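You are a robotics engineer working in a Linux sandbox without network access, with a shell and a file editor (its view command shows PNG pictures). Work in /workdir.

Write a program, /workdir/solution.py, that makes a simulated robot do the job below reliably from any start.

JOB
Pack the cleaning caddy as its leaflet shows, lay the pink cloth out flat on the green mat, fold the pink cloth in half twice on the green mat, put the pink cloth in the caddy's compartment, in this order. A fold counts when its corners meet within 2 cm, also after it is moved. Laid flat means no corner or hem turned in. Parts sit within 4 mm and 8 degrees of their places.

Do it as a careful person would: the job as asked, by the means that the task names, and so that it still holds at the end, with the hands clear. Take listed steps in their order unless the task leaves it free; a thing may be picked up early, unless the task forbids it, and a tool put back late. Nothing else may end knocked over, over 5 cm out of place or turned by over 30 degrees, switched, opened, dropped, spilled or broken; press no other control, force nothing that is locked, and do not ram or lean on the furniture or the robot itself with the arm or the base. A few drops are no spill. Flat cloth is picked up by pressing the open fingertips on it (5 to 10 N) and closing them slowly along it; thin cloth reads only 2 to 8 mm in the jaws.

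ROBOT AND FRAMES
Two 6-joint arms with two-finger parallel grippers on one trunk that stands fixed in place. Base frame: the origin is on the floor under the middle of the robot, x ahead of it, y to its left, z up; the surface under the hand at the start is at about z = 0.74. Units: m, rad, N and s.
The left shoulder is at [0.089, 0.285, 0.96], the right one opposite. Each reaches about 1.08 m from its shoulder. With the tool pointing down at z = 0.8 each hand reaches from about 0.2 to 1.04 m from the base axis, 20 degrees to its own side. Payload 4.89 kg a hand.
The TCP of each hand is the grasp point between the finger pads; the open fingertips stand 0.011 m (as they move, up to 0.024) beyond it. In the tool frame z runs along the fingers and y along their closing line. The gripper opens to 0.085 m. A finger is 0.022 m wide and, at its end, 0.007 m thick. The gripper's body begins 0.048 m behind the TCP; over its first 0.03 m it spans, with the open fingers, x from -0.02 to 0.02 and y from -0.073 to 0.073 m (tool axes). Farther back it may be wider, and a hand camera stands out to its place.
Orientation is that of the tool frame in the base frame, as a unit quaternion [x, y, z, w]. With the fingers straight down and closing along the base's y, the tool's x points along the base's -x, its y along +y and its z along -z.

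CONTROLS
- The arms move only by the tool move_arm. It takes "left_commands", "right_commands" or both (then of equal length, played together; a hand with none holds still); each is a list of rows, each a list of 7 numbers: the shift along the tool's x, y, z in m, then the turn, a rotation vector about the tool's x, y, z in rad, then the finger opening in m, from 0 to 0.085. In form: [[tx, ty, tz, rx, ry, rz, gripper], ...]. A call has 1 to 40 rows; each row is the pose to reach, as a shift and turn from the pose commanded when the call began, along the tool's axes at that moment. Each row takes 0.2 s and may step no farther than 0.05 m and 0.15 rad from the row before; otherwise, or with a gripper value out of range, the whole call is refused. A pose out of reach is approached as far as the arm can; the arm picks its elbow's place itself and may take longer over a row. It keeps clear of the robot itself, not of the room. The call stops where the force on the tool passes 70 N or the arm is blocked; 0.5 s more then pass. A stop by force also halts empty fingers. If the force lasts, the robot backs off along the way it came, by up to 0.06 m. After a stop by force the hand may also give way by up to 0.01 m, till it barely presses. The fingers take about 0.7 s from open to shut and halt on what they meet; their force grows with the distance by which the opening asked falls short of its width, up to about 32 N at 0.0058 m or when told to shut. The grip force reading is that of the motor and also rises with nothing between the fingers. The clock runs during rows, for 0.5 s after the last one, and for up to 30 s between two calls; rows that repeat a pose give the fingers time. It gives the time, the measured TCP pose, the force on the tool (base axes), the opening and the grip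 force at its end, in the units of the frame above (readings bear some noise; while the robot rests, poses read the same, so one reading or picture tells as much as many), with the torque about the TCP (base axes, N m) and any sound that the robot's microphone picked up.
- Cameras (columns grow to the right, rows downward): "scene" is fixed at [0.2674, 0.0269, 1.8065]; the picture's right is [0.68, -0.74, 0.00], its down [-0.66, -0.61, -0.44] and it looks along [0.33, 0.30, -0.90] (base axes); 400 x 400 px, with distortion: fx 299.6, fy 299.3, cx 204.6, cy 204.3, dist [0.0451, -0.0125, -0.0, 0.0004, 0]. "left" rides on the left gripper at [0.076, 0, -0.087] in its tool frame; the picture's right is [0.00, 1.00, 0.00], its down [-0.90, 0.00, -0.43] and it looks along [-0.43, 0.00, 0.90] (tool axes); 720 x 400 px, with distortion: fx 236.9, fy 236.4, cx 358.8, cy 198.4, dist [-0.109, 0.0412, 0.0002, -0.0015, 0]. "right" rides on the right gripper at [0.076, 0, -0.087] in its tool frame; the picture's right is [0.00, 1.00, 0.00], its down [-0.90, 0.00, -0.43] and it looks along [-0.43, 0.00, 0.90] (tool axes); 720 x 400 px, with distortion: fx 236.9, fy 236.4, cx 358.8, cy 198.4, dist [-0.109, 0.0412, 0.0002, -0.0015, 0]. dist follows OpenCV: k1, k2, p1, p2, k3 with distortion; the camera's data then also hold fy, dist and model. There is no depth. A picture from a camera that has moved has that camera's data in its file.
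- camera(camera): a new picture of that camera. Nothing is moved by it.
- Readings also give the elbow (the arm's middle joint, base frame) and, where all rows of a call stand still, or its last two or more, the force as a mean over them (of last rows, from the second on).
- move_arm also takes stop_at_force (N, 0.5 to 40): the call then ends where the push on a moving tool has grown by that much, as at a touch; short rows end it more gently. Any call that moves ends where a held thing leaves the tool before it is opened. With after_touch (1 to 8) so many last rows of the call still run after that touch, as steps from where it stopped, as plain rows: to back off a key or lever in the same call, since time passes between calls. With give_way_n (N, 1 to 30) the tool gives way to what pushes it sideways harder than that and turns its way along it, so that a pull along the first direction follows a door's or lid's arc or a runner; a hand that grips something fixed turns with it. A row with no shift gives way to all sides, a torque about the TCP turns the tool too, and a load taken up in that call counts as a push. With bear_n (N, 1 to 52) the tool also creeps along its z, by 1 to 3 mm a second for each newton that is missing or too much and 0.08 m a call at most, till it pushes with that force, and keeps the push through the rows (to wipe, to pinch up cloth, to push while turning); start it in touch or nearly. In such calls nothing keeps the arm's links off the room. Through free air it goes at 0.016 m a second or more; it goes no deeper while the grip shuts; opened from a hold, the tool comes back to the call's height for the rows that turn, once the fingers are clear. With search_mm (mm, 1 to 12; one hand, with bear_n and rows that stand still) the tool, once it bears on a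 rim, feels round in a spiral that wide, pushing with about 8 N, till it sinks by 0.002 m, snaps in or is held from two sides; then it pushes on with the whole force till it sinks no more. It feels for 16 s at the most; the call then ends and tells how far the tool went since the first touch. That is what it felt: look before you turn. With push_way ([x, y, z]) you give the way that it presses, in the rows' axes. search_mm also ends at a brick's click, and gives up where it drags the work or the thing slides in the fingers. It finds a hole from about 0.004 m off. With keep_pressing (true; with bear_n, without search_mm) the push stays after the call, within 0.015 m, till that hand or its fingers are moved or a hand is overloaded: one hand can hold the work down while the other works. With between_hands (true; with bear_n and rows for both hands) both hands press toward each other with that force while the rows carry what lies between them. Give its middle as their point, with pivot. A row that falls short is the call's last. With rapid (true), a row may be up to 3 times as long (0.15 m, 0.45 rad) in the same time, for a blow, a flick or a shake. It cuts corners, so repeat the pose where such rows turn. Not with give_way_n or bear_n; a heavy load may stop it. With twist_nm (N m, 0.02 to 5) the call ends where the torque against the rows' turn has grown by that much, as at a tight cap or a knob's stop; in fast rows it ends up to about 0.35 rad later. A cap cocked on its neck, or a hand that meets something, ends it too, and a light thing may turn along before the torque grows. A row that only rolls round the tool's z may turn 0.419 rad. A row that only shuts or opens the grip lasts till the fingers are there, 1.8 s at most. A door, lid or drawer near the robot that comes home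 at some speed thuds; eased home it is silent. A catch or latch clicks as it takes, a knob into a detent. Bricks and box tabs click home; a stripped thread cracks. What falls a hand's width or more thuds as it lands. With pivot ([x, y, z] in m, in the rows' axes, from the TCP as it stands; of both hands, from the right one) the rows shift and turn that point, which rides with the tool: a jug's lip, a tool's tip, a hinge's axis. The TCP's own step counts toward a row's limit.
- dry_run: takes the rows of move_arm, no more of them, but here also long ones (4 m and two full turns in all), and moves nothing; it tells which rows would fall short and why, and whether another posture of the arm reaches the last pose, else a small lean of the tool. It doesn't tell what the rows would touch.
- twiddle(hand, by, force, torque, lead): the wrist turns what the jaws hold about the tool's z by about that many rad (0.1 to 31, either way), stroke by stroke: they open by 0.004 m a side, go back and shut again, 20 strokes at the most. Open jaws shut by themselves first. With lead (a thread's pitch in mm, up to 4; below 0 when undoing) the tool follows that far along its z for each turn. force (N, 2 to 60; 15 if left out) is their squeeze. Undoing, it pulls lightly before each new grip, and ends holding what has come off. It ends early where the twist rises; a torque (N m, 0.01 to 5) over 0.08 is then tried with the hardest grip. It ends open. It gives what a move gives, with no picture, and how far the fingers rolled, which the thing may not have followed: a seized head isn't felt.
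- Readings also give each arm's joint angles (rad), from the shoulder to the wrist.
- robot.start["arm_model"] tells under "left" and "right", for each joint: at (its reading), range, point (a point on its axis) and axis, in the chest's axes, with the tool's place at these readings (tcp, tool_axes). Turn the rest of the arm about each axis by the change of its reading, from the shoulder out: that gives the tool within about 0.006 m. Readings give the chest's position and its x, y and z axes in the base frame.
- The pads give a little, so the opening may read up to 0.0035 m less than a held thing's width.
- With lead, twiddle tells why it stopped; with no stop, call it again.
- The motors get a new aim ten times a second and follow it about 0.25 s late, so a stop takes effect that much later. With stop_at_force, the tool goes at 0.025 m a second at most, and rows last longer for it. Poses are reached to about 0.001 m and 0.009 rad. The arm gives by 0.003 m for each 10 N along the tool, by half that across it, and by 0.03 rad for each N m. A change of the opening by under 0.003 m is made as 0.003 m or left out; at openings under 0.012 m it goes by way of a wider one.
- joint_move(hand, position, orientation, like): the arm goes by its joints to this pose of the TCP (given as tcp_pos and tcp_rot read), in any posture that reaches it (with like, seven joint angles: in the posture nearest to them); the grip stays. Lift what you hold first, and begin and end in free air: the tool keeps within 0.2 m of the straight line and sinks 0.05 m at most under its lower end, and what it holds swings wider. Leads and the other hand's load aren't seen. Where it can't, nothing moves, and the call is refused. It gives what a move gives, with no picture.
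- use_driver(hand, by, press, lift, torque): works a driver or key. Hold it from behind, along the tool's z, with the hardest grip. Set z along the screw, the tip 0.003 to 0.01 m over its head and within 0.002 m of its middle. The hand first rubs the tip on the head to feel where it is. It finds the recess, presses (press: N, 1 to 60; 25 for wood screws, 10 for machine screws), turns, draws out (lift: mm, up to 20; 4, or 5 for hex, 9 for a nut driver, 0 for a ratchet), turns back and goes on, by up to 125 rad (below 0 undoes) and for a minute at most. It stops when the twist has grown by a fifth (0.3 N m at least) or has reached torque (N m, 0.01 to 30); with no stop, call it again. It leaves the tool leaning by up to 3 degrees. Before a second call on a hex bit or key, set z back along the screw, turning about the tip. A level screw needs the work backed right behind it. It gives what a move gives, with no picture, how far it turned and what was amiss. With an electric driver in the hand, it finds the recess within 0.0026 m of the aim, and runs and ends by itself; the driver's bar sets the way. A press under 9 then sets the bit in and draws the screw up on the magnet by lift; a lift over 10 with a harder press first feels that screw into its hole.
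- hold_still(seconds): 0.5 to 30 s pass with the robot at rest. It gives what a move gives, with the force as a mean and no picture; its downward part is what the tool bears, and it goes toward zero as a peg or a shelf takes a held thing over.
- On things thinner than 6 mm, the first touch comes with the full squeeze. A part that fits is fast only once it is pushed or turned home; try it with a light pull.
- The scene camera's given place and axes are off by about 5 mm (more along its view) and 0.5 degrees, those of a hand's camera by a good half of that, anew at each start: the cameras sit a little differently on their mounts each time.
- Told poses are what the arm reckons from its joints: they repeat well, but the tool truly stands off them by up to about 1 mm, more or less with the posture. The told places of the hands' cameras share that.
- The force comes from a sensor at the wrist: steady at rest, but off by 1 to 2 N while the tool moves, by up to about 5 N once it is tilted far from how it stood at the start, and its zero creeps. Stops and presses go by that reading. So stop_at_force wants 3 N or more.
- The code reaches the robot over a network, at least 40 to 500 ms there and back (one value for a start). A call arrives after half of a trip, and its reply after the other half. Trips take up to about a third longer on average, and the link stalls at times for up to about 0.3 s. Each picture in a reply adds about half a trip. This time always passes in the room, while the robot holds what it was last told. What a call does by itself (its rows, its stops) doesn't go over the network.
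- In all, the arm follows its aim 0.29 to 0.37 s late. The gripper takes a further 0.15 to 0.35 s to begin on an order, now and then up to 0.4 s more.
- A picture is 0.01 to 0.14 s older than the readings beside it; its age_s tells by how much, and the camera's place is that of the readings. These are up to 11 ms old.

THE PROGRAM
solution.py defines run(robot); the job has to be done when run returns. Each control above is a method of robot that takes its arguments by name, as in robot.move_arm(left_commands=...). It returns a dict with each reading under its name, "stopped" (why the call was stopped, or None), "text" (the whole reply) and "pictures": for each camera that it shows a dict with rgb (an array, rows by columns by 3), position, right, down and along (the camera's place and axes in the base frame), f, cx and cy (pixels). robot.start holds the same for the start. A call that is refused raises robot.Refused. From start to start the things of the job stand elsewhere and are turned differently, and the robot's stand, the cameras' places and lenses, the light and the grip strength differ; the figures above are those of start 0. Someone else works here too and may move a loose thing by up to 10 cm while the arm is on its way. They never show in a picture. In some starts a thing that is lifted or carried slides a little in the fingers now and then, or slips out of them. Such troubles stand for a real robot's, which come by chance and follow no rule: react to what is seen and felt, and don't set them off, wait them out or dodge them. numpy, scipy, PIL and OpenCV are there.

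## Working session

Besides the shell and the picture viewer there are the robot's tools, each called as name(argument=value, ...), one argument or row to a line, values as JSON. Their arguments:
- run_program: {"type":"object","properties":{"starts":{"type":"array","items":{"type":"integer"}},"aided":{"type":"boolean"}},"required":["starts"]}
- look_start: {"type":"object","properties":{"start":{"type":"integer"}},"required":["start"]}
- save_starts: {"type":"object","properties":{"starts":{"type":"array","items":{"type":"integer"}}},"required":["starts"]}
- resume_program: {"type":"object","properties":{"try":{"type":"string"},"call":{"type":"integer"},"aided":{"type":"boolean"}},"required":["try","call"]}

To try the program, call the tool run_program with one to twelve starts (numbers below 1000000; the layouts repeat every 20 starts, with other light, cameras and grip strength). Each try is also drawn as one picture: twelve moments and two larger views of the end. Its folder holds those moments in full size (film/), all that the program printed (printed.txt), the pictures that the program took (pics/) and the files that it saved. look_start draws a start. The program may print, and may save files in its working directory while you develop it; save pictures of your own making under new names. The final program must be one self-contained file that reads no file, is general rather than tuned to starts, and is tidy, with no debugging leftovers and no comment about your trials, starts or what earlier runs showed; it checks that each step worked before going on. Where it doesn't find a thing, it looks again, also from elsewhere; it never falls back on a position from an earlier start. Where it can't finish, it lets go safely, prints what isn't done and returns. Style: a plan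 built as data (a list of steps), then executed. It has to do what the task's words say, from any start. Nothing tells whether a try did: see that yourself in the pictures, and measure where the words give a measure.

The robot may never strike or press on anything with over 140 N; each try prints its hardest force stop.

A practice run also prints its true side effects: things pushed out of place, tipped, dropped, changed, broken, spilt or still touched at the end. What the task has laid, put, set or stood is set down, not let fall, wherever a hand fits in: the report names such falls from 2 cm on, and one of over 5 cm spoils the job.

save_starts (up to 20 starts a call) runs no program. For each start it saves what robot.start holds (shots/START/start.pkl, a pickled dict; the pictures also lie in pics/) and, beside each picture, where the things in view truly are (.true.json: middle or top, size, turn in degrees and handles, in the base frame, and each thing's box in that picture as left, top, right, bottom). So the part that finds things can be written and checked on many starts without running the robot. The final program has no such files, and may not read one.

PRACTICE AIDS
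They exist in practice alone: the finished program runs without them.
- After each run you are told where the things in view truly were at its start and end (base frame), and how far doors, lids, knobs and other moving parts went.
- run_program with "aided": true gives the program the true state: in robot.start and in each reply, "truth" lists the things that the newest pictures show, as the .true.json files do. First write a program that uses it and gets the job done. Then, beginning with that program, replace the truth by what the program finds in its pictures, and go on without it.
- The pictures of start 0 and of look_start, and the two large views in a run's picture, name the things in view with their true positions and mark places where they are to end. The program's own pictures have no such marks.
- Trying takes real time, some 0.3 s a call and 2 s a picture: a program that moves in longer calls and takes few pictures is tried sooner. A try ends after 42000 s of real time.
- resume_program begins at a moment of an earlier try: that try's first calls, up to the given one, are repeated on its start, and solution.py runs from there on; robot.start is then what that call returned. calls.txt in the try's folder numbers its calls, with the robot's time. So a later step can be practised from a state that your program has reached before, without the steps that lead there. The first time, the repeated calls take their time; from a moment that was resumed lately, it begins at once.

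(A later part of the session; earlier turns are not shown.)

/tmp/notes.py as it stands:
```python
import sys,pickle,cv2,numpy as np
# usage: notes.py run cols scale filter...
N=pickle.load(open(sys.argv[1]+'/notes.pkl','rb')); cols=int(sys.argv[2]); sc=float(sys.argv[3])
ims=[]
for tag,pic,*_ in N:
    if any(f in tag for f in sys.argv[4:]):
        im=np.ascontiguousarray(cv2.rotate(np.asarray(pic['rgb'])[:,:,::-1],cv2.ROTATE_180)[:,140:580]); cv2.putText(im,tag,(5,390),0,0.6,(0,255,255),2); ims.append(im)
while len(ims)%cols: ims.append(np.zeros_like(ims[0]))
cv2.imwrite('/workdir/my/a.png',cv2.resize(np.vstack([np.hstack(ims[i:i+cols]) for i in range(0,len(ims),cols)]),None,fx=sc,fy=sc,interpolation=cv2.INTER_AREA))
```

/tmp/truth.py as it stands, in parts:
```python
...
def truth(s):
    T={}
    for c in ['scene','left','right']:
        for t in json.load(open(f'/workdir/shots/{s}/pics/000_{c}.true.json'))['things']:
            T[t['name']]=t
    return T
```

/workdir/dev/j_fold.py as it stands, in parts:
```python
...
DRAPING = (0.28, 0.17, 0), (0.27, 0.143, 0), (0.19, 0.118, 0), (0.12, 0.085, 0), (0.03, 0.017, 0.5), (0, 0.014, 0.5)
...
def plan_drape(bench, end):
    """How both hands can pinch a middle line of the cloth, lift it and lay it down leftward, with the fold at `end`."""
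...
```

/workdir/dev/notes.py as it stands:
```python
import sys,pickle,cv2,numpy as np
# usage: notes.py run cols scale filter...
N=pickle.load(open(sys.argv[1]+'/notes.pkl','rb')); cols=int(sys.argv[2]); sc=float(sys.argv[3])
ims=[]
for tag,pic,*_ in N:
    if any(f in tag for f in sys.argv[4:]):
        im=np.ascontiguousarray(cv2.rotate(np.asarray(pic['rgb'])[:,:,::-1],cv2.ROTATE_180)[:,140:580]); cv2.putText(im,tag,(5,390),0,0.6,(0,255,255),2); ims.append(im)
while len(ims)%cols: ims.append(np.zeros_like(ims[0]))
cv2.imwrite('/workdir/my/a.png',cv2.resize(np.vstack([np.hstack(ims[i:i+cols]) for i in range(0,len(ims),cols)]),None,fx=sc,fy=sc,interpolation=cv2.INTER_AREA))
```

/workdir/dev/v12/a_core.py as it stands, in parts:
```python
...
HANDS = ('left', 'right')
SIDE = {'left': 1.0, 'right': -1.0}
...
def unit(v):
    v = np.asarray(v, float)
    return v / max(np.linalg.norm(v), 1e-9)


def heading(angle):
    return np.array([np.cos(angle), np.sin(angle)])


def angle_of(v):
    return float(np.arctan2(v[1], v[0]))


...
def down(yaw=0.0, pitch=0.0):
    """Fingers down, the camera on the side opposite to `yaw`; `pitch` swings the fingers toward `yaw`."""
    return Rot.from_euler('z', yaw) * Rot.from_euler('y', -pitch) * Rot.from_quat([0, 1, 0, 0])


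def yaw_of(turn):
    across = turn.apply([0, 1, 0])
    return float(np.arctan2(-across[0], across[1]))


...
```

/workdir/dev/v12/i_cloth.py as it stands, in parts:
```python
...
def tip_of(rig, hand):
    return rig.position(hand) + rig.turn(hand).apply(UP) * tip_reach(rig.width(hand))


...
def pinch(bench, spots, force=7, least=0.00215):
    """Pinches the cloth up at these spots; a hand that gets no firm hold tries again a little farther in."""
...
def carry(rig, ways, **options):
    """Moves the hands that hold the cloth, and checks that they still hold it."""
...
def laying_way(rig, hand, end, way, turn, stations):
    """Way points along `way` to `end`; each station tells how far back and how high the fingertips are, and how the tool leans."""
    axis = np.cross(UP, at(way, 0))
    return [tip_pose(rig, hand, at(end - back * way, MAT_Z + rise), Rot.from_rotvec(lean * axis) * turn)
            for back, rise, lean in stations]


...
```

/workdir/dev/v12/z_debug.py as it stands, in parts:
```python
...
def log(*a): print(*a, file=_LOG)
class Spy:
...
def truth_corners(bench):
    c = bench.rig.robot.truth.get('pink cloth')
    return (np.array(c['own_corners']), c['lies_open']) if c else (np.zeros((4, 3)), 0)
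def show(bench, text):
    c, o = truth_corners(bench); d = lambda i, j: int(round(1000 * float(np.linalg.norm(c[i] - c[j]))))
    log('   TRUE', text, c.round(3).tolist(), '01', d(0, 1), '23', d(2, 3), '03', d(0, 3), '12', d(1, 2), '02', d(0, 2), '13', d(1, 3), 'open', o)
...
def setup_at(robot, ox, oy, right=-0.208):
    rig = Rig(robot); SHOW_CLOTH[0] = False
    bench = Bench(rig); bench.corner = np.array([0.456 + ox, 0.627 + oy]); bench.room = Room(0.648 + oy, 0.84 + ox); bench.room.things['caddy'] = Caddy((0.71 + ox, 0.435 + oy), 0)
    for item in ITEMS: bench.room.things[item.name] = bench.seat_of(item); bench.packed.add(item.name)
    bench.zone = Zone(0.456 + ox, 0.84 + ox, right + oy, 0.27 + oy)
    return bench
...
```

```bash
cd /workdir; cat > dev/r14.py <<'E'
class TrueOutline:
    def __init__(s, c):
        c = np.array(c)[:, :2]; s.middle = c.mean(0); c = c[np.argsort([angle_of(p - s.middle) for p in c])]
        s.c = s.line = np.array([s.middle + unit(p - s.middle) * 0.2085 for p in c])
    def frame(s): return s.c, 0.0
    def corners(s): return s.c
def lr(bench, text):
    c = truth_corners(bench)[0] * 1000; L, R = bench.LR
    log('   LR', text, 'dy', (c[L, 1] - c[R, 1]).round(), 'dx', (c[L, 0] - c[R, 0]).round(), 'zL', (c[L, 2] - 740).round(), 'zR', (c[R, 2] - 740).round(),
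        'yL', (c[L, 1] - 1000 * tip_of(bench.rig, 'left')[1]).round(), 'yR', (c[R, 1] - 1000 * tip_of(bench.rig, 'left')[1]).round())
def bed(robot):
    robot = Spy(robot); c = np.array(robot.truth['pink cloth']['own_corners'])
    bench = setup_at(robot, -0.05, 0.1, -0.21) if c[:, 1].mean() > 0.09 else setup_at(robot, 0, 0)
    bench.cloth = TrueOutline(c); o = np.argsort(c[:, 1]); bench.LR = [sorted(k, key=lambda i: c[i, 0]) for k in (o[2:], o[:2])]
    log('BEGIN', time.strftime('%H:%M:%S')); lr(bench, 'flat')
    return bench
def run(robot):
    bench = bed(robot); rig, zone = bench.rig, bench.zone
    end = np.array([zone.front + 0.16, np.clip(0.08, zone.right + 0.3, zone.left - 0.12)])
    spots, ways = plan_drape(bench, end); bench.folds = 1
    pinch(bench, spots); lr(bench, 'pinched')
    carry(rig, {hand: ways[hand][:1 - len(DRAPING)] for hand in HANDS}, step=0.03, rest=4); lr(bench, 'hang')
    for k in range(1 - len(DRAPING), 0):
        carry(rig, {hand: [ways[hand][k]] for hand in HANDS}, step=0.025); lr(bench, 'station %d' % k)
    half = abs(tip_of(rig, 'left')[0] - tip_of(rig, 'right')[0]) / 2; turns = {hand: down(yaw_of(ways[hand][-len(DRAPING)][1])) for hand in HANDS}
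    def go(stations, **k):
        carry(rig, {hand: laying_way(rig, hand, end + [half * SIDE[hand], 0], heading(np.pi / 2), turns[hand], stations) for hand in HANDS}, **k)
    for name, stations, step in (('fast', DRAPING[1:], 0.048), ('old', ((0.2, 0.17, 0), (0.18, 0.132, 0), (0.12, 0.095, 0), (0.04, 0.017, 0.5), (0, 0.014, 0.5)), 0.025), ('graze', DRAPING[1:], 0.025)):
        go([(0.08, 0.12, 0), (0.14, 0.17, 0), (0.2 if name == 'old' else 0.28, 0.17, 0)], step=0.03, rest=4); lr(bench, 'hang')
        go(stations, step=step, rest=1); lr(bench, 'laid ' + name)
    log('FINISH', time.strftime('%H:%M:%S'))
E
bash dev/mk.sh h_outline.py i_cloth.py j_fold.py k_plan.py z_debug.py; python3 dev/t27.py | cut -c1-330; bash dev/mk.sh h_outline.py i_cloth.py j_fold.py k_plan.py z_debug.py r14.py; grep -n "^28[7-9]\|^290" runs/049_start609/calls.txt | cut -c1-150;  grep -n "^22[6-9]" runs/049_start602/calls.txt | cut -c1-150; head -3 runs/049_start609/calls.txt | cut -c1-200; cat dev/t15.py | head -40
```

```text
(0, 0) |fold_once drapes [(-0.0, 12), (0.0047, 7)] part [0.035] |fold_again drapes 0.0099584719073974 part [0.025] part [0.073] best hand left gap 0.004 [-0.71 -0.71] part [0.028] |stow part [0.086] part [0.027]
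(-0.05, -0.05) |fold_once drapes [(-0.0, 12), (0.0047, 7)] part [0.035] |fold_again drapes 0.0099584719073974 part [0.025] part [0.073] best hand left gap 0.004 [-0.71 -0.71] part [0.028] |stow part [0.086] part [0.019]
(0, 0.05) |fold_once drapes [(-0.0, 12), (0.0047, 7)] part [0.035] |fold_again drapes 0.0099584719073974 part [0.025] part [0.073] best hand left gap 0.004 [-0.71 -0.71] part [0.028] |stow part [0.086] part [0.036]
(0.1, 0.1) |fold_once drapes [(-0.0, 12), (0.0047, 7)] part [0.045] |fold_again drapes 0.011303060223542435 part [0.025] part [0.0, -0.001, -0.002, -0.003, -0.004] best hand left gap 0.004 [-0.71 -0.71] part [0.028] |stow part [0.086] part [0.04]
(0.1, 0.05) |fold_once drapes [(-0.0, 12), (0.0047, 7)] part [0.035] |fold_again drapes 0.010901313730411696 part [0.025] part [0.0, -0.001, -0.002, -0.003, -0.004] best hand left gap 0.004 [-0.71 -0.71] part [0.028] |stow part [0.086] part [0.031]
(0.05, 0.05) |fold_once drapes [(-0.0, 12), (0.0047, 7)] part [0.035] |fold_again drapes 0.0099584719073974 part [0.025] part [0.073] best hand left gap 0.004 [-0.71 -0.71] part [0.028] |stow part [0.086] part [0.034]
(-0.05, 0.1) |fold_once drapes [(-0.0, 12), (0.0047, 7)] part [0.032] |fold_again drapes 0.0099584719073974 part [0.025] part [0.073] best hand left gap 0.004 [-0.71 -0.71] part [0.028] |stow part [0.086] part [0.041]
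(-0.1, -0.05) |fold_once drapes [(-0.0, 12), (0.0047, 7)] part [0.036] |fold_again drapes 0.0099584719073974 part [0.025] part [0.073] best hand left gap 0.004 [-0.71 -0.71] part [0.028] |stow part [0.086] part [0.021]
(0, -0.05) |fold_once drapes [(-0.0, 12), (0.0047, 7)] part [0.035] |fold_again drapes 0.0099584719073974 part [0.025] part [0.073] best hand left gap 0.004 [-0.71 -0.71] part [0.028] |stow part [0.086] part [0.018]
(-0.1, 0.1) |fold_once drapes [(-0.0, 12), (0.0047, 7)] part [0.024] |fold_again drapes 0.0099584719073974 part [0.025] part [0.073] best hand left gap 0.004 [-0.71 -0.71] part [0.028] |stow part [0.086] part [0.041]
(-0.05, 0) |fold_once drapes [(-0.0, 12), (0.0047, 7)] part [0.035] |fold_again drapes 0.0099584719073974 part [0.025] part [0.073] best hand left gap 0.004 [-0.71 -0.71] part [0.028] |stow part [0.086] part [0.029]
(-0.1, 0.05) |fold_once drapes [(-0.0, 12), (0.0047, 7)] part [0.035] |fold_again drapes 0.0099584719073974 part [0.025] part [0.073] best hand left gap 0.004 [-0.71 -0.71] part [0.028] |stow part [0.086] part [0.041]
287:287 713.4 s camera
288:288 715.9 s move_arm
289:289 716.1 s camera
290:290 720.3 s move_arm
226:226 515.4 s camera
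227:227 517.5 s move_arm
228:228 517.6 s camera
229:229 521.9 s move_arm
1 2.3 s move_arm
2 2.5 s camera
3 5.3 s move_arm
import sys,os; sys.path.insert(0,'/workdir/dev'); os.chdir('/tmp')
from off import *
use('a_core','b_room','c_sight','d_items','f_bench','g_pack','h_outline','i_cloth','j_fold','z_debug')
log=lambda *a: print(*a) if any(k in str(a[0]) for k in ('CHOICE','lanes','leeway','no way')) else None
class Fake:
    def __init__(s,tcp):
        s.start={'arm_model':MODEL,'chest position':[0,0,0.96],'chest axes':np.eye(3),'left_tcp_pos':tcp,'left_tcp_rot':[0,1,0,0],'right_tcp_pos':[0.4369,-0.279,1.06],'right_tcp_rot':[0,1,0,0],'left_grip_width':0.085,'right_grip_width':0.085}; s.n=0; s.truth={}
    def dry_run(s,**kw): return {'text':'every row is in reach'}
    def move_arm(s,**kw):
        r=dict(s.start); r['stopped']=None
        for h in HANDS:
            if h+'_commands' in kw:
                rows=np.array(kw[h+'_commands']); assert len(rows)<=40
                if kw.get('stop_at_force')==4: rows=rows[:8]; r['stopped']='force'
                d=np.diff(np.r_[np.zeros((1,3)),rows[:,:3]],axis=0); assert np.linalg.norm(d,axis=1).max()<=(0.15 if kw.get('rapid') else 0.05)
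                Rr=Rot.from_quat(r[h+'_tcp_rot']); r[h+'_tcp_pos']=np.array(r[h+'_tcp_pos'])+Rr.apply(rows[-1,:3]); r[h+'_tcp_rot']=(Rr*Rot.from_rotvec(rows[-1,3:6])).as_quat(); r[h+'_grip_width']=max(rows[-1,6],0.0035)
        s.start=r; return r
def setup(r):
    rig=Rig(Fake(r['tcp'])); bench=Bench(rig); z=r['zone']; bench.corner=np.array([z['front'],z['left']+0.357]); bench.room=Room(bench.corner[1]+0.021,z['front']+float(os.environ.get('BACK',0.39))); bench.room.things['caddy']=Caddy((z['front']+0.253,z['left']+0.165),0)
    for item in ITEMS: bench.room.things[item.name]=bench.seat_of(item)
    bench.zone=Zone(z['front'],bench.room.boards_x,z['right'],z['left']); rig.robot.truth={'pink cloth':r['truth']}
    bench.view=View(r['pic'],r['tcp'],Rot.from_quat(r['quat']),r['width']); return bench
if __name__=='__main__':
  for a in sys.argv[1:]:
    d,ks=a.split(':'); R=pickle.load(open(glob.glob('/workdir/runs/*'+d+'/cloth.pkl')[-1],'rb'))
    for k in ks.split(','):
        r=R[int(k)]; bench=setup(r); o=spot_cloth(bench.view); record(bench,o)
        t=time.time(); routine,plan,held=next_move(bench,o,[],False,False); print(d,k,'front %.2f'%bench.zone.front,routine.__name__,{h:round(float(b),2) for h,b in held.items()},round(time.time()-t,1),'s')
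        try: routine(bench,*plan)
        except Trouble as e: print(e)
```

resume_program(
  try="049_start609",
  call=289,
  aided=true,
)

```text
start 609: the program ran to its end; ended at 767 s after 14 calls; force stops 0; side effects: caddy wiper is still touched; picture: runs/050_start609/film.png
truly, at the start (base frame, m): alcohol bottle middle [0.485, 0.375, 0.789], turned -51.0 degrees; contact cleaner can middle [0.429, 0.465, 0.792], turned 169.0 degrees; swab tube middle [0.512, 0.679, 0.785], turned -27.0 degrees; flux pen middle [0.483, 0.489, 0.799], turned -90.0 degrees; grease pot middle [0.492, 0.178, 0.765], turned 18.0 degrees; solder tube middle [0.594, 0.229, 0.783], turned 138.0 degrees; pink cloth middle [0.726, 0.088, 0.758], its own corners [[0.699, 0.069, 0.741], [0.664, 0.127, 0.769], [0.653, 0.105, 0.769], [0.847, 0.0, 0.743]], 25% lying open; green mat top [0.748, 0.088, 0.74], turned 90.0 degrees; caddy's compartment top [0.66, 0.473, 0.745], turned 90.0 degrees; direction contact pad middle [0.473, -0.15, 0.75], turned -90.0 degrees; cleaning caddy middle [0.66, 0.535, 0.755], turned -90.0 degrees; button contact pad middle [0.473, -0.225, 0.75], turned -90.0 degrees; front shell middle [0.563, -0.215, 0.752], turned -90.0 degrees; direction key middle [0.663, -0.165, 0.747], turned -90.0 degrees; menu key middle [0.723, -0.115, 0.747], turned -90.0 degrees; menu key middle [0.723, -0.165, 0.747], turned -90.0 degrees
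truly, at the end (base frame, m): alcohol bottle middle [0.727, 0.664, 0.794], turned -51.0 degrees; contact cleaner can middle [0.725, 0.607, 0.797], turned 170.0 degrees; swab tube middle [0.661, 0.664, 0.79], turned -26.0 degrees; flux pen middle [0.66, 0.607, 0.804], turned -89.0 degrees; grease pot middle [0.595, 0.665, 0.77], turned 19.0 degrees; solder tube middle [0.595, 0.606, 0.788], turned 138.0 degrees; pink cloth middle [0.569, 0.129, 0.744], its own corners [[0.42, 0.063, 0.741], [0.713, 0.065, 0.748], [0.717, 0.058, 0.752], [0.423, 0.059, 0.743]], 49% lying open; green mat top [0.748, 0.088, 0.74], turned 90.0 degrees; caddy's compartment top [0.66, 0.473, 0.745], turned 90.0 degrees; menu key middle [0.723, -0.115, 0.747], turned -90.0 degrees; direction contact pad middle [0.473, -0.15, 0.75], turned -90.0 degrees; leaflet middle [0.933, 0.488, 0.873], turned -81.0 degrees; menu key middle [0.723, -0.165, 0.747], turned -90.0 degrees; direction key middle [0.663, -0.165, 0.747], turned -90.0 degrees; cleaning caddy middle [0.66, 0.535, 0.755], turned -90.0 degrees; button contact pad middle [0.473, -0.225, 0.75], turned -90.0 degrees
```

```bash
cd /workdir; grep -h "LR\|BEGIN\|FINISH\|TROUBLE\|PINCH" runs/050*/log.txt | cut -c1-200
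```

```text
BEGIN 13:49:19
   LR flat dy [291. 292.] dx [-4. -3.] zL [1. 6.] zR [2. 3.] yL [153. 154.] yR [-138. -138.]
   PINCH left try 0 open 0.040 w 0.0027 corner 1 131mm
   PINCH right try 0 open 0.040 w 0.0027 corner 3 130mm
   LR pinched dy [258. 260.] dx [-5. -6.] zL [1. 5.] zR [2. 3.] yL [128. 130.] yR [-130. -130.]
   LR hang dy [24. 11.] dx [-1. -3.] zL [37. 39.] zR [34. 33.] yL [22. 13.] yR [-2.  2.]
   LR station -5 dy [23. 11.] dx [-1. -3.] zL [11. 15.] zR [9. 9.] yL [13.  8.] yR [-10.  -3.]
   LR station -4 dy [ 8. 14.] dx [-1. -2.] zL [1. 7.] zR [1. 3.] yL [-33. -44.] yR [-41. -58.]
   LR station -3 dy [ 8. 14.] dx [-3.  1.] zL [1. 6.] zR [3. 9.] yL [-75. -77.] yR [-83. -91.]
   LR station -2 dy [5. 9.] dx [-2. -2.] zL [1. 8.] zR [ 3. 13.] yL [-126. -123.] yR [-131. -132.]
   LR station -1 dy [4. 8.] dx [-2. -2.] zL [1. 8.] zR [ 3. 12.] yL [-128. -125.] yR [-132. -133.]
   LR hang dy [22.  6.] dx [-1. -4.] zL [39. 41.] zR [36. 37.] yL [18.  1.] yR [-4. -5.]
   LR laid fast dy [4. 8.] dx [-2. -2.] zL [1. 8.] zR [ 3. 13.] yL [-127. -125.] yR [-131. -133.]
   LR hang dy [23.  7.] dx [-1. -4.] zL [40. 40.] zR [37. 36.] yL [18.  2.] yR [-5. -5.]
   LR laid old dy [3. 7.] dx [-2. -3.] zL [1. 7.] zR [ 3. 12.] yL [-130. -126.] yR [-133. -133.]
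   LR hang dy [22.  4.] dx [-1. -4.] zL [38. 38.] zR [36. 35.] yL [19.  3.] yR [-3. -1.]
   LR laid graze dy [4. 7.] dx [-3. -4.] zL [1. 8.] zR [ 3. 12.] yL [-128. -126.] yR [-132. -133.]
FINISH 13:59:19
```

```bash
cd /workdir; ls runs | tail -3; python3 - <<'E'
s=open('dev/r14.py').read()
s=s[:s.index('def run(robot):')]
open('dev/r14.py','w').write(s)
open('dev/r15.py','w').write('''def run(robot):
    global DRAPING
    bench = bed(robot)
    if MODE == 'old':
        DRAPING = (0.2, 0.17, 0), (0.18, 0.132, 0), (0.12, 0.095, 0), (0.04, 0.017, 0.5), (0, 0.014, 0.5)
    for step in (fold_once, fold_again, stow)[:STEPS]:
        try: log('==', step.__name__); step(bench); lr(bench, step.__name__)
        except Trouble as e: log('TROUBLE', e); print('TROUBLE', step.__name__, e); break
    show(bench, 'END'); log('FINISH', time.strftime('%H:%M:%S'))
''')
E
echo "MODE, STEPS = 'graze', 3" > dev/mode.py; bash dev/mk.sh h_outline.py i_cloth.py j_fold.py k_plan.py z_debug.py r14.py mode.py r15.py
```

```text
049_start617
049_start619
050_start609
```

resume_program(
  try="049_start609",
  call=289,
  aided=true,
)

```text
start 609: the program ran to its end; ended at 820 s after 36 calls; force stops 0; side effects: none; picture: runs/051_start609/film.png
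truly, at the start (base frame, m): alcohol bottle middle [0.485, 0.375, 0.789], turned -51.0 degrees; contact cleaner can middle [0.429, 0.465, 0.792], turned 169.0 degrees; swab tube middle [0.512, 0.679, 0.785], turned -27.0 degrees; flux pen middle [0.483, 0.489, 0.799], turned -90.0 degrees; grease pot middle [0.492, 0.178, 0.765], turned 18.0 degrees; solder tube middle [0.594, 0.229, 0.783], turned 138.0 degrees; pink cloth middle [0.726, 0.088, 0.758], its own corners [[0.699, 0.069, 0.741], [0.664, 0.127, 0.769], [0.653, 0.105, 0.769], [0.847, 0.0, 0.743]], 25% lying open; green mat top [0.748, 0.088, 0.74], turned 90.0 degrees; caddy's compartment top [0.66, 0.473, 0.745], turned 90.0 degrees; direction contact pad middle [0.473, -0.15, 0.75], turned -90.0 degrees; cleaning caddy middle [0.66, 0.535, 0.755], turned -90.0 degrees; button contact pad middle [0.473, -0.225, 0.75], turned -90.0 degrees; front shell middle [0.563, -0.215, 0.752], turned -90.0 degrees; direction key middle [0.663, -0.165, 0.747], turned -90.0 degrees; menu key middle [0.723, -0.115, 0.747], turned -90.0 degrees; menu key middle [0.723, -0.165, 0.747], turned -90.0 degrees
truly, at the end (base frame, m): alcohol bottle middle [0.727, 0.664, 0.794], turned -51.0 degrees; contact cleaner can middle [0.725, 0.607, 0.797], turned 170.0 degrees; swab tube middle [0.661, 0.664, 0.79], turned -26.0 degrees; flux pen middle [0.66, 0.607, 0.804], turned -89.0 degrees; grease pot middle [0.595, 0.665, 0.77], turned 19.0 degrees; solder tube middle [0.595, 0.606, 0.788], turned 138.0 degrees; pink cloth middle [0.657, 0.467, 0.755], its own corners [[0.583, 0.412, 0.751], [0.584, 0.411, 0.746], [0.589, 0.397, 0.746], [0.591, 0.408, 0.753]], 21% lying open; green mat top [0.748, 0.088, 0.74],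 turned 90.0 degrees; caddy's compartment top [0.66, 0.473, 0.745], turned 90.0 degrees; cleaning caddy middle [0.66, 0.535, 0.755], turned -90.0 degrees; leaflet middle [0.933, 0.488, 0.873], turned -81.0 degrees; button contact pad middle [0.473, -0.225, 0.75], turned -90.0 degrees; direction contact pad middle [0.473, -0.15, 0.75], turned -90.0 degrees; menu contact pad middle [0.473, -0.295, 0.75], turned -90.0 degrees; front shell middle [0.563, -0.215, 0.752], turned -90.0 degrees; pad circuit board middle [0.473, -0.43, 0.753], turned -90.0 degrees
TROUBLE stow the fold is not neat
```

```bash
cd /workdir; d=$(ls -d runs/* | tail -1); grep -h "LR\|BEGIN\|FINISH\|TROUBLE\|PINCH\|TRUE\|folded" $d/log.txt | cut -c1-220
```

```text
BEGIN 14:06:01
   LR flat dy [291. 292.] dx [-4. -3.] zL [1. 6.] zR [2. 3.] yL [153. 154.] yR [-138. -138.]
   PINCH left try 0 open 0.040 w 0.0027 corner 1 129mm
   PINCH right try 0 open 0.040 w 0.0027 corner 3 129mm
   TRUE pinched [[0.45, 0.267, 0.741], [0.743, 0.266, 0.745], [0.747, 0.008, 0.743], [0.454, 0.009, 0.741]] 01 293 23 293 03 258 12 258 02 394 13 387 open 0.87
   TRUE hang [[0.422, -0.069, 0.778], [0.712, -0.078, 0.778], [0.715, -0.089, 0.772], [0.422, -0.093, 0.775]] 01 290 23 293 03 24 12 13 02 294 13 290 open 0.1
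   TRUE laid [[0.421, 0.062, 0.741], [0.714, 0.064, 0.748], [0.716, 0.057, 0.753], [0.422, 0.058, 0.743]] 01 293 23 294 03 5 12 9 02 295 13 292 open 0.5
   TRUE seen 1 [[0.421, 0.062, 0.741], [0.714, 0.064, 0.748], [0.716, 0.056, 0.753], [0.422, 0.058, 0.743]] 01 293 23 294 03 5 12 10 02 295 13 292 open 0.51
   folded? sides [0.1509 0.3034 0.1539 0.3022] stray 0.0039
   LR fold_once dy [4. 8.] dx [-1. -2.] zL [1. 8.] zR [ 3. 13.] yL [-2. -0.] yR [-6. -8.]
   PINCH left try 0 open 0.045 w 0.0048 corner 1 179mm
   PINCH right try 0 open 0.045 w 0.0063 corner 3 128mm
   TRUE pinched [[0.441, 0.06, 0.741], [0.7, 0.066, 0.748], [0.702, 0.058, 0.753], [0.443, 0.058, 0.743]] 01 259 23 259 03 3 12 10 02 261 13 257 open 0.45
   TRUE lifted [[0.568, 0.063, 0.767], [0.577, 0.066, 0.77], [0.583, 0.06, 0.772], [0.556, 0.059, 0.773]] 01 10 23 27 03 14 12 9 02 16 13 22 open 0.07
   TRUE hang [[0.353, 0.063, 0.674], [0.363, 0.063, 0.677], [0.366, 0.057, 0.677], [0.336, 0.054, 0.687]] 01 10 23 32 03 23 12 7 02 15 13 30 open 0.07
   TRUE laid [[0.423, 0.062, 0.75], [0.425, 0.063, 0.742], [0.426, 0.056, 0.741], [0.427, 0.059, 0.753]] 01 8 23 12 03 6 12 7 02 11 13 12 open 0.25
   TRUE seen 2 [[0.423, 0.062, 0.75], [0.425, 0.063, 0.742], [0.426, 0.056, 0.741], [0.427, 0.059, 0.754]] 01 8 23 13 03 6 12 7 02 11 13 13 open 0.26
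   folded? sides [0.1494 0.1535 0.1493 0.1531] stray 0.0047
   TRUE worked [[0.423, 0.062, 0.742], [0.424, 0.06, 0.741], [0.426, 0.056, 0.741], [0.427, 0.058, 0.743]] 01 2 23 3 03 6 12 4 02 7 13 4 open 0.26
   LR fold_again dy [3. 5.] dx [-4. -2.] zL [7. 1.] zR [10.  1.] yL [-4. -5.] yR [ -7. -10.]
   TRUE seen 3 [[0.423, 0.062, 0.747], [0.424, 0.061, 0.741], [0.426, 0.056, 0.741], [0.427, 0.059, 0.75]] 01 6 23 10 03 6 12 5 02 9 13 10 open 0.26
   folded? sides [0.149  0.1534 0.15   0.1535] stray 0.0049
   PINCH left try 0 open 0.050 w 0.0039 corner 3 167mm
   TRUE pinched [[0.431, 0.071, 0.749], [0.432, 0.07, 0.741], [0.434, 0.065, 0.741], [0.439, 0.071, 0.75]] 01 8 23 12 03 8 12 5 02 10 13 11 open 0.22
   TRUE drawn [[0.447, 0.081, 0.749], [0.449, 0.08, 0.741], [0.452, 0.075, 0.741], [0.455, 0.081, 0.75]] 01 8 23 11 03 8 12 6 02 11 13 11 open 0.21
   TRUE drawn [[0.54, 0.242, 0.749], [0.542, 0.241, 0.741], [0.546, 0.238, 0.741], [0.546, 0.245, 0.75]] 01 8 23 11 03 7 12 5 02 11 13 11 open 0.19
   TRUE drawn [[0.554, 0.364, 0.786], [0.555, 0.361, 0.778], [0.562, 0.349, 0.779], [0.562, 0.364, 0.785]] 01 9 23 16 03 8 12 14 02 18 13 10 open 0.18
   TRUE drawn [[0.584, 0.413, 0.751], [0.584, 0.412, 0.746], [0.59, 0.397, 0.746], [0.591, 0.409, 0.753]] 01 5 23 14 03 8 12 16 02 18 13 10 open 0.2
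   TRUE seen 4 [[0.583, 0.412, 0.751], [0.584, 0.411, 0.746], [0.589, 0.397, 0.746], [0.591, 0.408, 0.753]] 01 5 23 13 03 9 12 15 02 17 13 10 open 0.21
   folded? sides [0.1105 0.1529 0.1337 0.1478] stray 0.0089
TROUBLE the fold is not neat
   TRUE END [[0.583, 0.412, 0.751], [0.584, 0.411, 0.746], [0.589, 0.397, 0.746], [0.591, 0.408, 0.753]] 01 5 23 13 03 9 12 15 02 17 13 10 open 0.21
FINISH 14:27:26
```

```bash
cd /workdir; ls runs/051_start609 runs/051_start609/pics | head -40; tail -22 runs/051_start609/log.txt | cut -c1-200; python3 - <<'E'
from PIL import Image
import glob
fs=sorted(glob.glob('/workdir/runs/051_start609/snap_0[34].jpg'))
ims=[Image.open(f) for f in fs]
p=sorted(glob.glob('/workdir/runs/051_start609/pics/*left.png'))[-1]
im=Image.new('RGB',(1042+720,521)); 
for i,m in enumerate(ims): im.paste(m,(521*i,0))
im.paste(Image.open(p),(1042,0)); im.save('/workdir/my/a.png')
E
```

```text
runs/051_start609:
calls.txt
cloth.pkl
film
film.png
log.txt
pics
printed.txt
snap_01.jpg
snap_02.jpg
snap_03.jpg
snap_04.jpg
solution.py

runs/051_start609/pics:
340_left.json
340_left.png
348_left.json
348_left.png
359_left.json
359_left.png
365_left.json
365_left.png
367_left.json
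367_left.png
378_left.json
378_left.png
#27 t=797.0 l[0.5603, 0.1858, 0.7679] F[0.4, 0.1, 1.0] w0.0501 r[0.3659, -0.2098, 1.0601] F[0.1, 0.8, 0.3] w0.0849  (14s)
#28 t=805.4 l[0.5613, 0.1855, 0.7664] F[-1.5, -0.1, 8.2] M[0.06, 0.07, -0.01] w0.0039 bear_n=7  (148s)
   PINCH left try 0 open 0.050 w 0.0039 corner 3 167mm
   TRUE pinched [[0.431, 0.071, 0.749], [0.432, 0.07, 0.741], [0.434, 0.065, 0.741], [0.439, 0.071, 0.75]] 01 8 23 12 03 8 12 5 02 10 13 11 open 0.22
#29 t=807.0 l[0.5609, 0.2009, 0.8164] F[0.1, -0.4, 0.4] w0.0039  (31s)
   TRUE drawn [[0.447, 0.081, 0.749], [0.449, 0.08, 0.741], [0.452, 0.075, 0.741], [0.455, 0.081, 0.75]] 01 8 23 11 03 8 12 6 02 11 13 11 open 0.21
#30 t=810.6 l[0.5985, 0.3929, 0.825] F[-0.3, -0.8, 0.4] w0.0039  (60s)
   TRUE drawn [[0.54, 0.242, 0.749], [0.542, 0.241, 0.741], [0.546, 0.238, 0.741], [0.546, 0.245, 0.75]] 01 8 23 11 03 7 12 5 02 11 13 11 open 0.19
#31 t=813.2 l[0.6775, 0.4821, 0.8092] F[-0.1, -0.5, 0.3] w0.0039  (48s)
   TRUE drawn [[0.554, 0.364, 0.786], [0.555, 0.361, 0.778], [0.562, 0.349, 0.779], [0.562, 0.364, 0.785]] 01 9 23 16 03 8 12 14 02 18 13 10 open 0.18
#32 t=815.0 l[0.7161, 0.5282, 0.7832] F[-0.3, -0.6, 1.1] w0.0039  (30s)
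   TRUE drawn [[0.584, 0.413, 0.751], [0.584, 0.412, 0.746], [0.59, 0.397, 0.746], [0.591, 0.409, 0.753]] 01 5 23 14 03 8 12 16 02 18 13 10 open 0.2
#33 t=816.3 l[0.7159, 0.5281, 0.7829] F[-0.5, -0.4, 1.1] w0.0300  (22s)
#34 t=817.5 l[0.7156, 0.5277, 0.8523] F[-0.3, 0.1, 0.3] w0.0300  (10s)
   part [0.041]
#35 t=820.0 l[0.7255, 0.4688, 0.923] F[-0.3, 0.0, -0.1] w0.0852 r[0.3659, -0.2098, 1.0602] F[0.2, 0.0, 0.5] w0.0849  (9s)
#36 pic left
   TRUE seen 4 [[0.583, 0.412, 0.751], [0.584, 0.411, 0.746], [0.589, 0.397, 0.746], [0.591, 0.408, 0.753]] 01 5 23 13 03 9 12 15 02 17 13 10 open 0.21
   folded? sides [0.1105 0.1529 0.1337 0.1478] stray 0.0089
TROUBLE the fold is not neat
   TRUE END [[0.583, 0.412, 0.751], [0.584, 0.411, 0.746], [0.589, 0.397, 0.746], [0.591, 0.408, 0.753]] 01 5 23 13 03 9 12 15 02 17 13 10 open 0.21
FINISH 14:27:26
```

View /workdir/my/a.png

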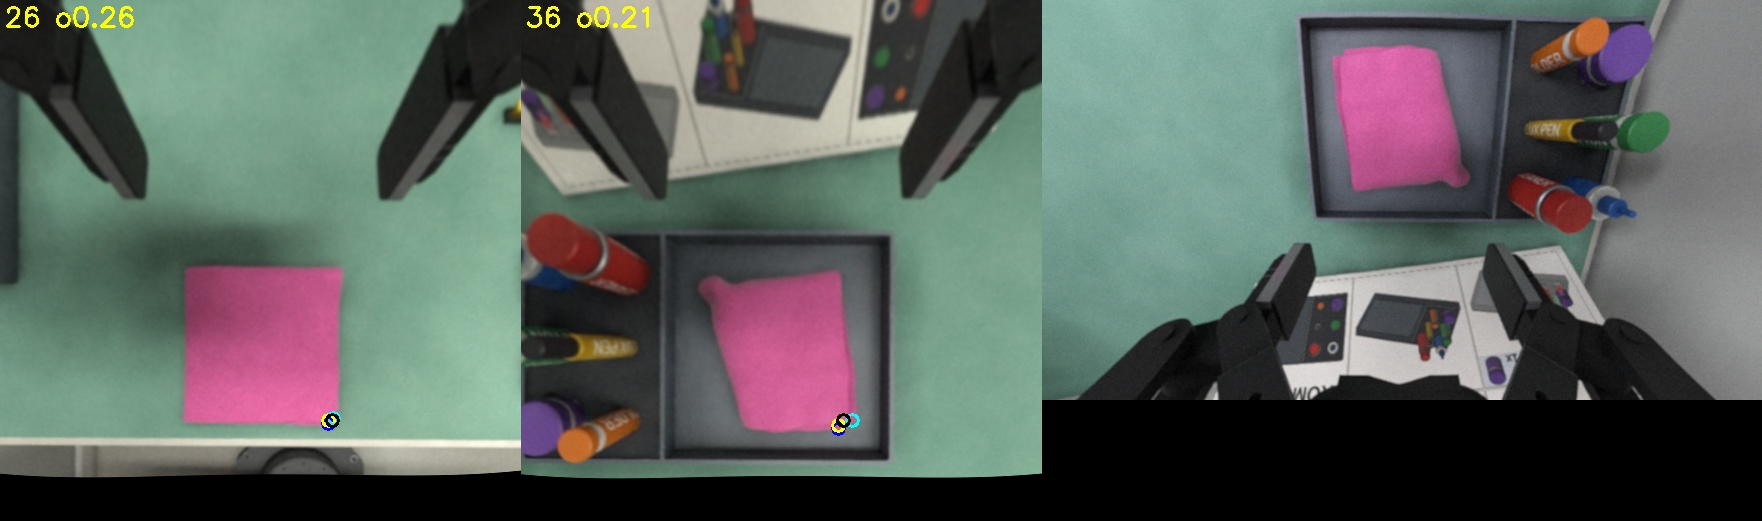

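```bash
cd /workdir; cat > dev/st.py <<'E'
import sys,re,ast,numpy as np
def gap(c): return max(np.linalg.norm(a-b) for a in c for b in c)
for d in sys.argv[1:]:
    L=open(d+'/log.txt').read().split('\n')
    for i,l in enumerate(L):
        if l.startswith('== put the cloth') or l=='== stow':
            S=[]
            for x in L[i+1:]:
                if x.startswith('=='): break
                S.append(x)
            T=[np.array(ast.literal_eval(re.search(r'(\[\[.*\]\])',x).group(1)))*1000 for x in S if 'TRUE' in x and 'END' not in x]
            o=np.argsort(T[0][:,2]); f=[re.search(r'\[(.*)\]',x).group(1).split() for x in S if 'folded?' in x]
            P=[np.array(ast.literal_eval(re.search(r'l(\[[^\]]*\])',x).group(1))) for x in S if x.startswith('#') and ' l[' in x and 'w0.00' in x]
            w=[x.split(' w ')[1][3:6] for x in S if 'PINCH' in x]
            v=lambda c:' '.join('(%3d,%3d)'%tuple((p-c[:,:2].mean(0)).round()) for p in c[o,:2])
            print(d[-3:],w,'gaps',[int(round(gap(c))) for c in T],'| before',v(T[0]),'| after',v(T[-1]),'| sides',[int(1000*float(x)) for x in f[-1]],'run',((P[-3]-P[0])[:2]*1000).round() if len(P)>3 else '')
E
python3 dev/st.py runs/047* runs/048_* runs/049_* runs/051*; grep -n -i "stow" dev/notes.py | head; ls dev/r*.py | tr '\n' ' '; grep -l stow dev/r*.py
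```

```text
500 ['040'] gaps [12, 11, 11, 11, 13, 12, 12] | before (  0,  0) ( -3,  4) ( -4, -1) (  6, -2) | after (  0, -2) ( -4,  1) ( -4,  0) (  8,  1) | sides [149, 149, 136, 136] run [ 32. 215.]
503 ['040'] gaps [19, 17, 19, 18, 20, 19, 19] | before ( -4,  1) (  5, -7) ( -4,  4) (  3,  1) | after ( -4,  0) (  6, -7) ( -6,  5) (  4,  3) | sides [158, 156, 134, 140] run [ 35. 170.]
504 ['043'] gaps [8, 9, 9, 8, 13, 8, 8] | before (  2, -5) (  0,  3) ( -2,  0) (  0,  1) | after (  1, -4) ( -2,  2) ( -3,  1) (  4,  1) | sides [155, 152, 133, 131] run [ 49. 273.]
505 ['038'] gaps [13, 12, 13, 14, 10, 12, 12] | before ( -2,  1) ( -4,  4) (  5, -5) (  0,  0) | after ( -2, -1) ( -4,  4) (  2, -6) (  4,  3) | sides [151, 150, 141, 143] run [ 36. 307.]
506 ['096'] gaps [13, 14, 17, 17, 17, 20, 19] | before (  5, -4) ( -3,  6) (  0, -2) ( -1,  0) | after (  2, -8) ( -2, 10) ( -2, -6) (  2,  6) | sides [166, 150, 139, 144] run [ 38. 272.]
507 ['032'] gaps [17, 15, 14, 14, 13, 20, 20] | before (  2, -4) ( -3,  4) (  0, -2) (  0,  3) | after (  1, -7) ( -4,  6) ( -1, -4) (  3,  6) | sides [155, 149, 138, 141] run [ 37. 268.]
509 ['036'] gaps [16, 18, 16, 15, 11, 17, 17] | before (  3, -3) ( -2,  1) ( -4,  2) (  4,  0) | after (  2, -4) ( -2, -1) ( -4,  3) (  4,  2) | sides [149, 150, 140, 143] run [ 37. 309.]
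511 ['045'] gaps [10, 10, 11, 10, 19, 9, 10] | before (  4, -5) (  0,  0) ( -2,  4) ( -2,  0) | after (  2, -4) ( -1, -2) ( -3,  4) (  2,  2) | sides [153, 151, 136, 138] run [ 32. 170.]
512 ['043'] gaps [16, 15, 16, 16, 20, 17, 16] | before (  4, -3) ( -2, -1) ( -3,  5) (  2, -1) | after (  4, -4) ( -3, -3) ( -3,  4) (  3,  2) | sides [154, 153, 138, 132] run [ 30. 305.]
513 ['044'] gaps [8, 9, 8, 8, 23, 17, 16] | before (  3, -2) ( -2,  2) ( -4,  0) (  2,  0) | after (  5, -9) ( -2, -1) ( -4,  4) (  2,  6) | sides [164, 155, 125, 126] run [ 40. 220.]
518 ['035'] gaps [12, 12, 11, 12, 10, 9, 9] | before (  2,  0) ( -2,  4) ( -3,  2) (  4, -5) | after (  2, -1) ( -3,  1) ( -4,  1) (  4, -1) | sides [148, 151, 140, 143] run [ 41. 262.]
601 ['037'] gaps [14, 14, 14, 14, 14, 15, 15] | before (  5, -5) ( -2,  0) ( -5,  5) (  1,  0) | after (  6, -5) ( -4, -2) ( -6,  4) (  2,  3) | sides [154, 157, 140, 139] run [ 43. 226.]
602 ['036'] gaps [35, 36, 36, 37, 34, 35, 35] | before (-10,  8) ( -3, -8) (-10,  8) ( 22, -6) | after (-11,  4) ( -3, -1) ( -7,  7) ( 21, -9) | sides [158, 161, 132, 140] run [ 35. 228.]
603 ['038'] gaps [16, 16, 16, 17, 14, 17, 17] | before (  4, -5) (  0, -2) ( -3,  9) ( -2, -2) | after (  4, -7) ( -1, -4) ( -5,  7) (  1,  3) | sides [161, 152, 133, 136] run [ 42. 169.]
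607 ['044'] gaps [18, 18, 17, 17, 13, 18, 18] | before ( -4,  0) (  6, -4) ( -4,  8) (  2, -4) | after ( -4, -2) (  5, -7) ( -5,  8) (  5,  0) | sides [159, 154, 137, 138] run [ 35. 270.]
608 ['032'] gaps [11, 11, 9, 10, 19, 15, 16] | before (  1, -3) (  0,  2) ( -1,  0) (  0,  1) | after (  2, -8) ( -2,  0) ( -4,  4) (  4,  4) | sides [159, 153, 131, 131] run [ 43. 267.]
609 ['039'] gaps [42, 42, 42, 43, 43, 45, 45] | before (  4,-20) (  0,-12) (  0, 12) ( -4, 20) | after (  5,-24) (  4, -6) ( -4, 10) ( -6, 20) | sides [158, 151, 135, 144] run [ 40. 313.]
610 ['040'] gaps [24, 21, 22, 21, 27, 22, 23] | before (  8, 13) (  0, -6) ( -6, -2) ( -1, -4) | after (  4,  8) ( -2, -9) ( -6, -1) (  4,  1) | sides [151, 151, 132, 135] run [ 37. 169.]
616 ['032'] gaps [11, 13, 16, 19, 9, 16, 16] | before (  3, -5) ( -1,  1) ( -2,  4) ( -1,  1) | after (  2, -7) ( -2, -3) ( -4,  6) (  4,  5) | sides [153, 149, 137, 147] run [ 36. 272.]
617 ['037'] gaps [13, 14, 14, 16, 10, 14, 15] | before (  6, -5) ( -1, -1) ( -3,  4) ( -1,  3) | after (  5, -6) ( -2, -3) ( -5,  5) (  2,  5) | sides [155, 152, 138, 144] run [ 40. 221.]
619 ['040'] gaps [13, 12, 13, 14, 9, 13, 12] | before (  3, -4) (  0, -1) ( -3,  3) (  0,  3) | after (  2, -4) ( -2,  0) ( -4,  2) (  4,  2) | sides [152, 152, 130, 133] run [ 42. 177.]
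609 ['039'] gaps [10, 12, 11, 11, 18, 18, 17] | before ( -1,  2) (  1, -4) ( -2,  2) (  2,  0) | after ( -3,  4) (  2,-10) ( -4,  5) (  4,  1) | sides [110, 152, 133, 147] run [ 37. 207.]
dev/r1.py dev/r10.py dev/r11.py dev/r12.py dev/r13.py dev/r14.py dev/r15.py dev/r2.py dev/r2b.py dev/r4.py dev/r5.py dev/r6.py dev/r7.py dev/r8.py dev/r9.py dev/r15.py
dev/r2.py
dev/r2b.py
dev/r4.py
dev/r5.py
dev/r9.py
```

```bash
cd /workdir; for d in runs/03[0-9]* runs/04[0-7]*; do [ -f $d/log.txt ] && echo "$d $(stat -c %y $d/log.txt | cut -c6-16) calls $(wc -l < $d/calls.txt) own $(grep -c '^#' $d/log.txt) $(grep -h 'BEGIN\|FINISH' $d/log.txt | cut -c1-15 | tr '\n' ' ')"; done | tail -22; sed -n '312,318p' runs/051_start609/calls.txt; sed -n 1,400p runs/051_start609/log.txt | grep -n "^#2[0-7]" | cut -c1-120
```

```text
runs/037_start301 12-29 22:58 calls 219 own 48 
runs/038_start301 12-29 23:38 calls 247 own 76 
runs/039_start412 12-30 01:13 calls 214 own 214 
runs/039_start413 12-30 01:25 calls 271 own 271 
runs/039_start414 12-30 01:24 calls 259 own 259 
runs/039_start415 12-30 01:09 calls 213 own 213 
runs/039_start416 12-30 01:20 calls 249 own 249 
runs/039_start417 12-30 00:50 calls 240 own 240 
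runs/039_start418 12-30 01:29 calls 277 own 277 
runs/039_start419 12-30 01:15 calls 255 own 255 
runs/039_start420 12-30 01:38 calls 372 own 372 
runs/039_start422 12-30 01:32 calls 322 own 322 
runs/039_start425 12-30 01:33 calls 272 own 272 
runs/039_start429 12-30 02:02 calls 403 own 403 
runs/040_start301 12-30 03:15 calls 273 own 102 
runs/041_start301 12-30 03:38 calls 201 own 30 BEGIN 03:29:57  FINISH 03:38:13 
runs/042_start301 12-30 03:46 calls 201 own 30 BEGIN 03:39:00  FINISH 03:46:31 
runs/043_start301 12-30 04:01 calls 199 own 28 BEGIN 03:51:41  FINISH 04:01:35 
runs/044_start301 12-30 04:19 calls 199 own 28 BEGIN 04:07:14  FINISH 04:19:41 
runs/045_start301 12-30 05:44 calls 218 own 47 
runs/046_start301 12-30 05:57 calls 218 own 47 
runs/047_start0 12-30 07:22 calls 260 own 0 
312 788.4 s move_arm
313 788.6 s camera
314 792.9 s move_arm
315 793.0 s camera
316 797.0 s move_arm
317 805.4 s move_arm
318 807.0 s move_arm
47:#20 t=779.6 l[0.4365, 0.0672, 0.7774] F[0.3, -0.5, 0.7] w0.0135  (11s)
48:#21 t=783.0 l[0.4359, 0.0663, 0.7686] F[-1.2, 0.5, 8.5] M[0.05, 0.0, 0.02] w0.0135 bear_n=7  (40s)
50:#22 t=784.4 l[0.4356, 0.0663, 0.7909] F[0.3, -0.5, -0.1] w0.0135  (13s)
53:#23 t=788.4 l[0.5061, 0.4467, 1.1016] F[-0.3, -0.2, 0.9] w0.0852  (8s)
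54:#24 pic left
56:#25 t=792.9 l[0.5618, 0.1287, 0.9213] F[0.1, 0.0, 0.3] w0.0852 r[0.3662, -0.2098, 1.0601] F[0.5, 0.6, 0.5] w0.0849  (
57:#26 pic left
60:#27 t=797.0 l[0.5603, 0.1858, 0.7679] F[0.4, 0.1, 1.0] w0.0501 r[0.3659, -0.2098, 1.0601] F[0.1, 0.8, 0.3] w0.0849  (
```

```bash
cd /workdir; echo "MODE, STEPS = 'old', 1" > dev/mode.py; bash dev/mk.sh h_outline.py i_cloth.py j_fold.py k_plan.py z_debug.py r14.py mode.py r15.py; cat > dev/chk.py <<'E'
import sys,re,ast,numpy as np
def gap(c): return max(np.linalg.norm(a-b) for a in c for b in c)
for d in sys.argv[1:]:
    L=open(d+'/log.txt').read().split('\n'); out=None; flat=''
    for i,l in enumerate(L):
        if 'TRUE seen' in l: c=np.array(ast.literal_eval(re.search(r'(\[\[.*\]\])',l).group(1)))*1000
        if 'flat?' in l: flat=l
        if l=='== fold the cloth in half':
            if out: print(out)
            m=re.search(r'stray (\S+) area (\S+) \[(.*)\]',flat); out='%s flat s%s a%s short %d z%d'%(d[-3:],m.group(1)[3:],m.group(2)[1:],1000*max(map(float,m.group(3).split())),c[:,2].max()-741); k=0
        if 'folded?' in l and k<2:
            m=re.search(r'\[(.*)\] stray (\S+)',l); s=[round(1000*float(x)) for x in m.group(1).split()]; k+=1
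            D=sorted(np.linalg.norm(a-b) for j,a in enumerate(c) for b in c[:j])
            out+=' | %s s%.1f true %d'%(s,1000*float(m.group(2)),D[1] if k==1 else D[-1])
    if out: print(out)
E
python3 dev/chk.py runs/048_* runs/049_*
```

```text
500 flat s04 a.985 short 17 z3 | [150, 298, 148, 295] s7.7 true 8 | [149, 150, 142, 149] s5.5 true 11
503 flat s06 a.991 short 20 z11 | [148, 300, 148, 295] s10.2 true 15 | [153, 152, 144, 149] s7.6 true 19
504 flat s07 a.979 short 31 z1 | [149, 291, 146, 296] s2.5 true 7 | [228, 126, 141, 228] s71.6 true 125
504 flat s05 a.987 short 18 z9 | [144, 295, 150, 298] s5.2 true 5 | [150, 148, 147, 148] s5.2 true 8
505 flat s05 a.980 short 21 z3 | [149, 297, 148, 296] s6.2 true 9 | [148, 150, 145, 146] s4.9 true 12
506 flat s04 a.994 short 17 z5 | [149, 299, 149, 294] s8.0 true 9 | [155, 149, 146, 148] s5.6 true 12
507 flat s05 a.995 short 16 z7 | [148, 295, 149, 298] s4.5 true 11 | [151, 149, 146, 149] s5.1 true 16
509 flat s05 a.980 short 27 z10 | [149, 296, 147, 295] s3.6 true 19 | [179, 137, 144, 197] s41.7 true 130
509 flat s04 a.999 short 12 z7 | [149, 293, 148, 296] s3.5 true 13 | [147, 152, 147, 148] s4.8 true 16
510 flat s07 a.981 short 33 z7 | [149, 295, 149, 293] s4.1 true 7 | [184, 140, 142, 179] s29.4 true 113
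511 flat s06 a.986 short 34 z8 | [150, 299, 149, 298] s9.9 true 12 | [149, 151, 149, 147] s4.0 true 10
512 flat s06 a.994 short 20 z4 | [149, 293, 149, 299] s4.6 true 6 | [147, 150, 150, 150] s3.6 true 16
513 flat s05 a.982 short 24 z0 | [147, 292, 150, 295] s6.4 true 6 | [148, 149, 146, 150] s3.5 true 7
518 flat s05 a.992 short 22 z4 | [146, 292, 149, 297] s4.7 true 5 | [151, 151, 147, 149] s7.4 true 12
601 flat s05 a.997 short 23 z7 | [146, 292, 148, 298] s3.4 true 8 | [149, 154, 143, 146] s7.0 true 14
602 flat s05 a.974 short 34 z12 | [148, 298, 148, 296] s11.3 true 18 | [151, 155, 148, 150] s6.9 true 35
603 flat s06 a.978 short 30 z3 | [148, 293, 148, 303] s9.0 true 10 | [147, 148, 149, 149] s4.3 true 16
607 flat s05 a.993 short 18 z3 | [151, 294, 147, 298] s4.3 true 15 | [206, 112, 163, 224] s31.5 true 162
607 flat s06 a.989 short 24 z9 | [147, 300, 150, 297] s7.6 true 12 | [146, 151, 148, 149] s5.3 true 20
608 flat s06 a.997 short 20 z2 | [148, 295, 148, 299] s3.9 true 7 | [149, 146, 148, 151] s3.3 true 10
609 flat s05 a.995 short 20 z5 | [145, 302, 147, 297] s4.0 true 29 | [148, 152, 145, 149] s9.9 true 42
610 flat s07 a.986 short 26 z8 | [148, 292, 148, 296] s3.2 true 23 | [148, 150, 147, 150] s3.5 true 28
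614 flat s06 a.988 short 24 z15 | [146, 303, 146, 295] s6.6 true 13 | [156, 172, 146, 150] s25.3 true 53
616 flat s05 a.998 short 17 z2 | [148, 295, 148, 298] s4.6 true 3 | [150, 150, 147, 150] s6.2 true 11
617 flat s06 a.994 short 15 z4 | [147, 295, 149, 297] s6.0 true 3 | [154, 153, 144, 148] s7.0 true 13
619 flat s05 a.987 short 18 z3 | [149, 294, 148, 300] s3.0 true 5 | [152, 150, 145, 147] s11.4 true 13
```

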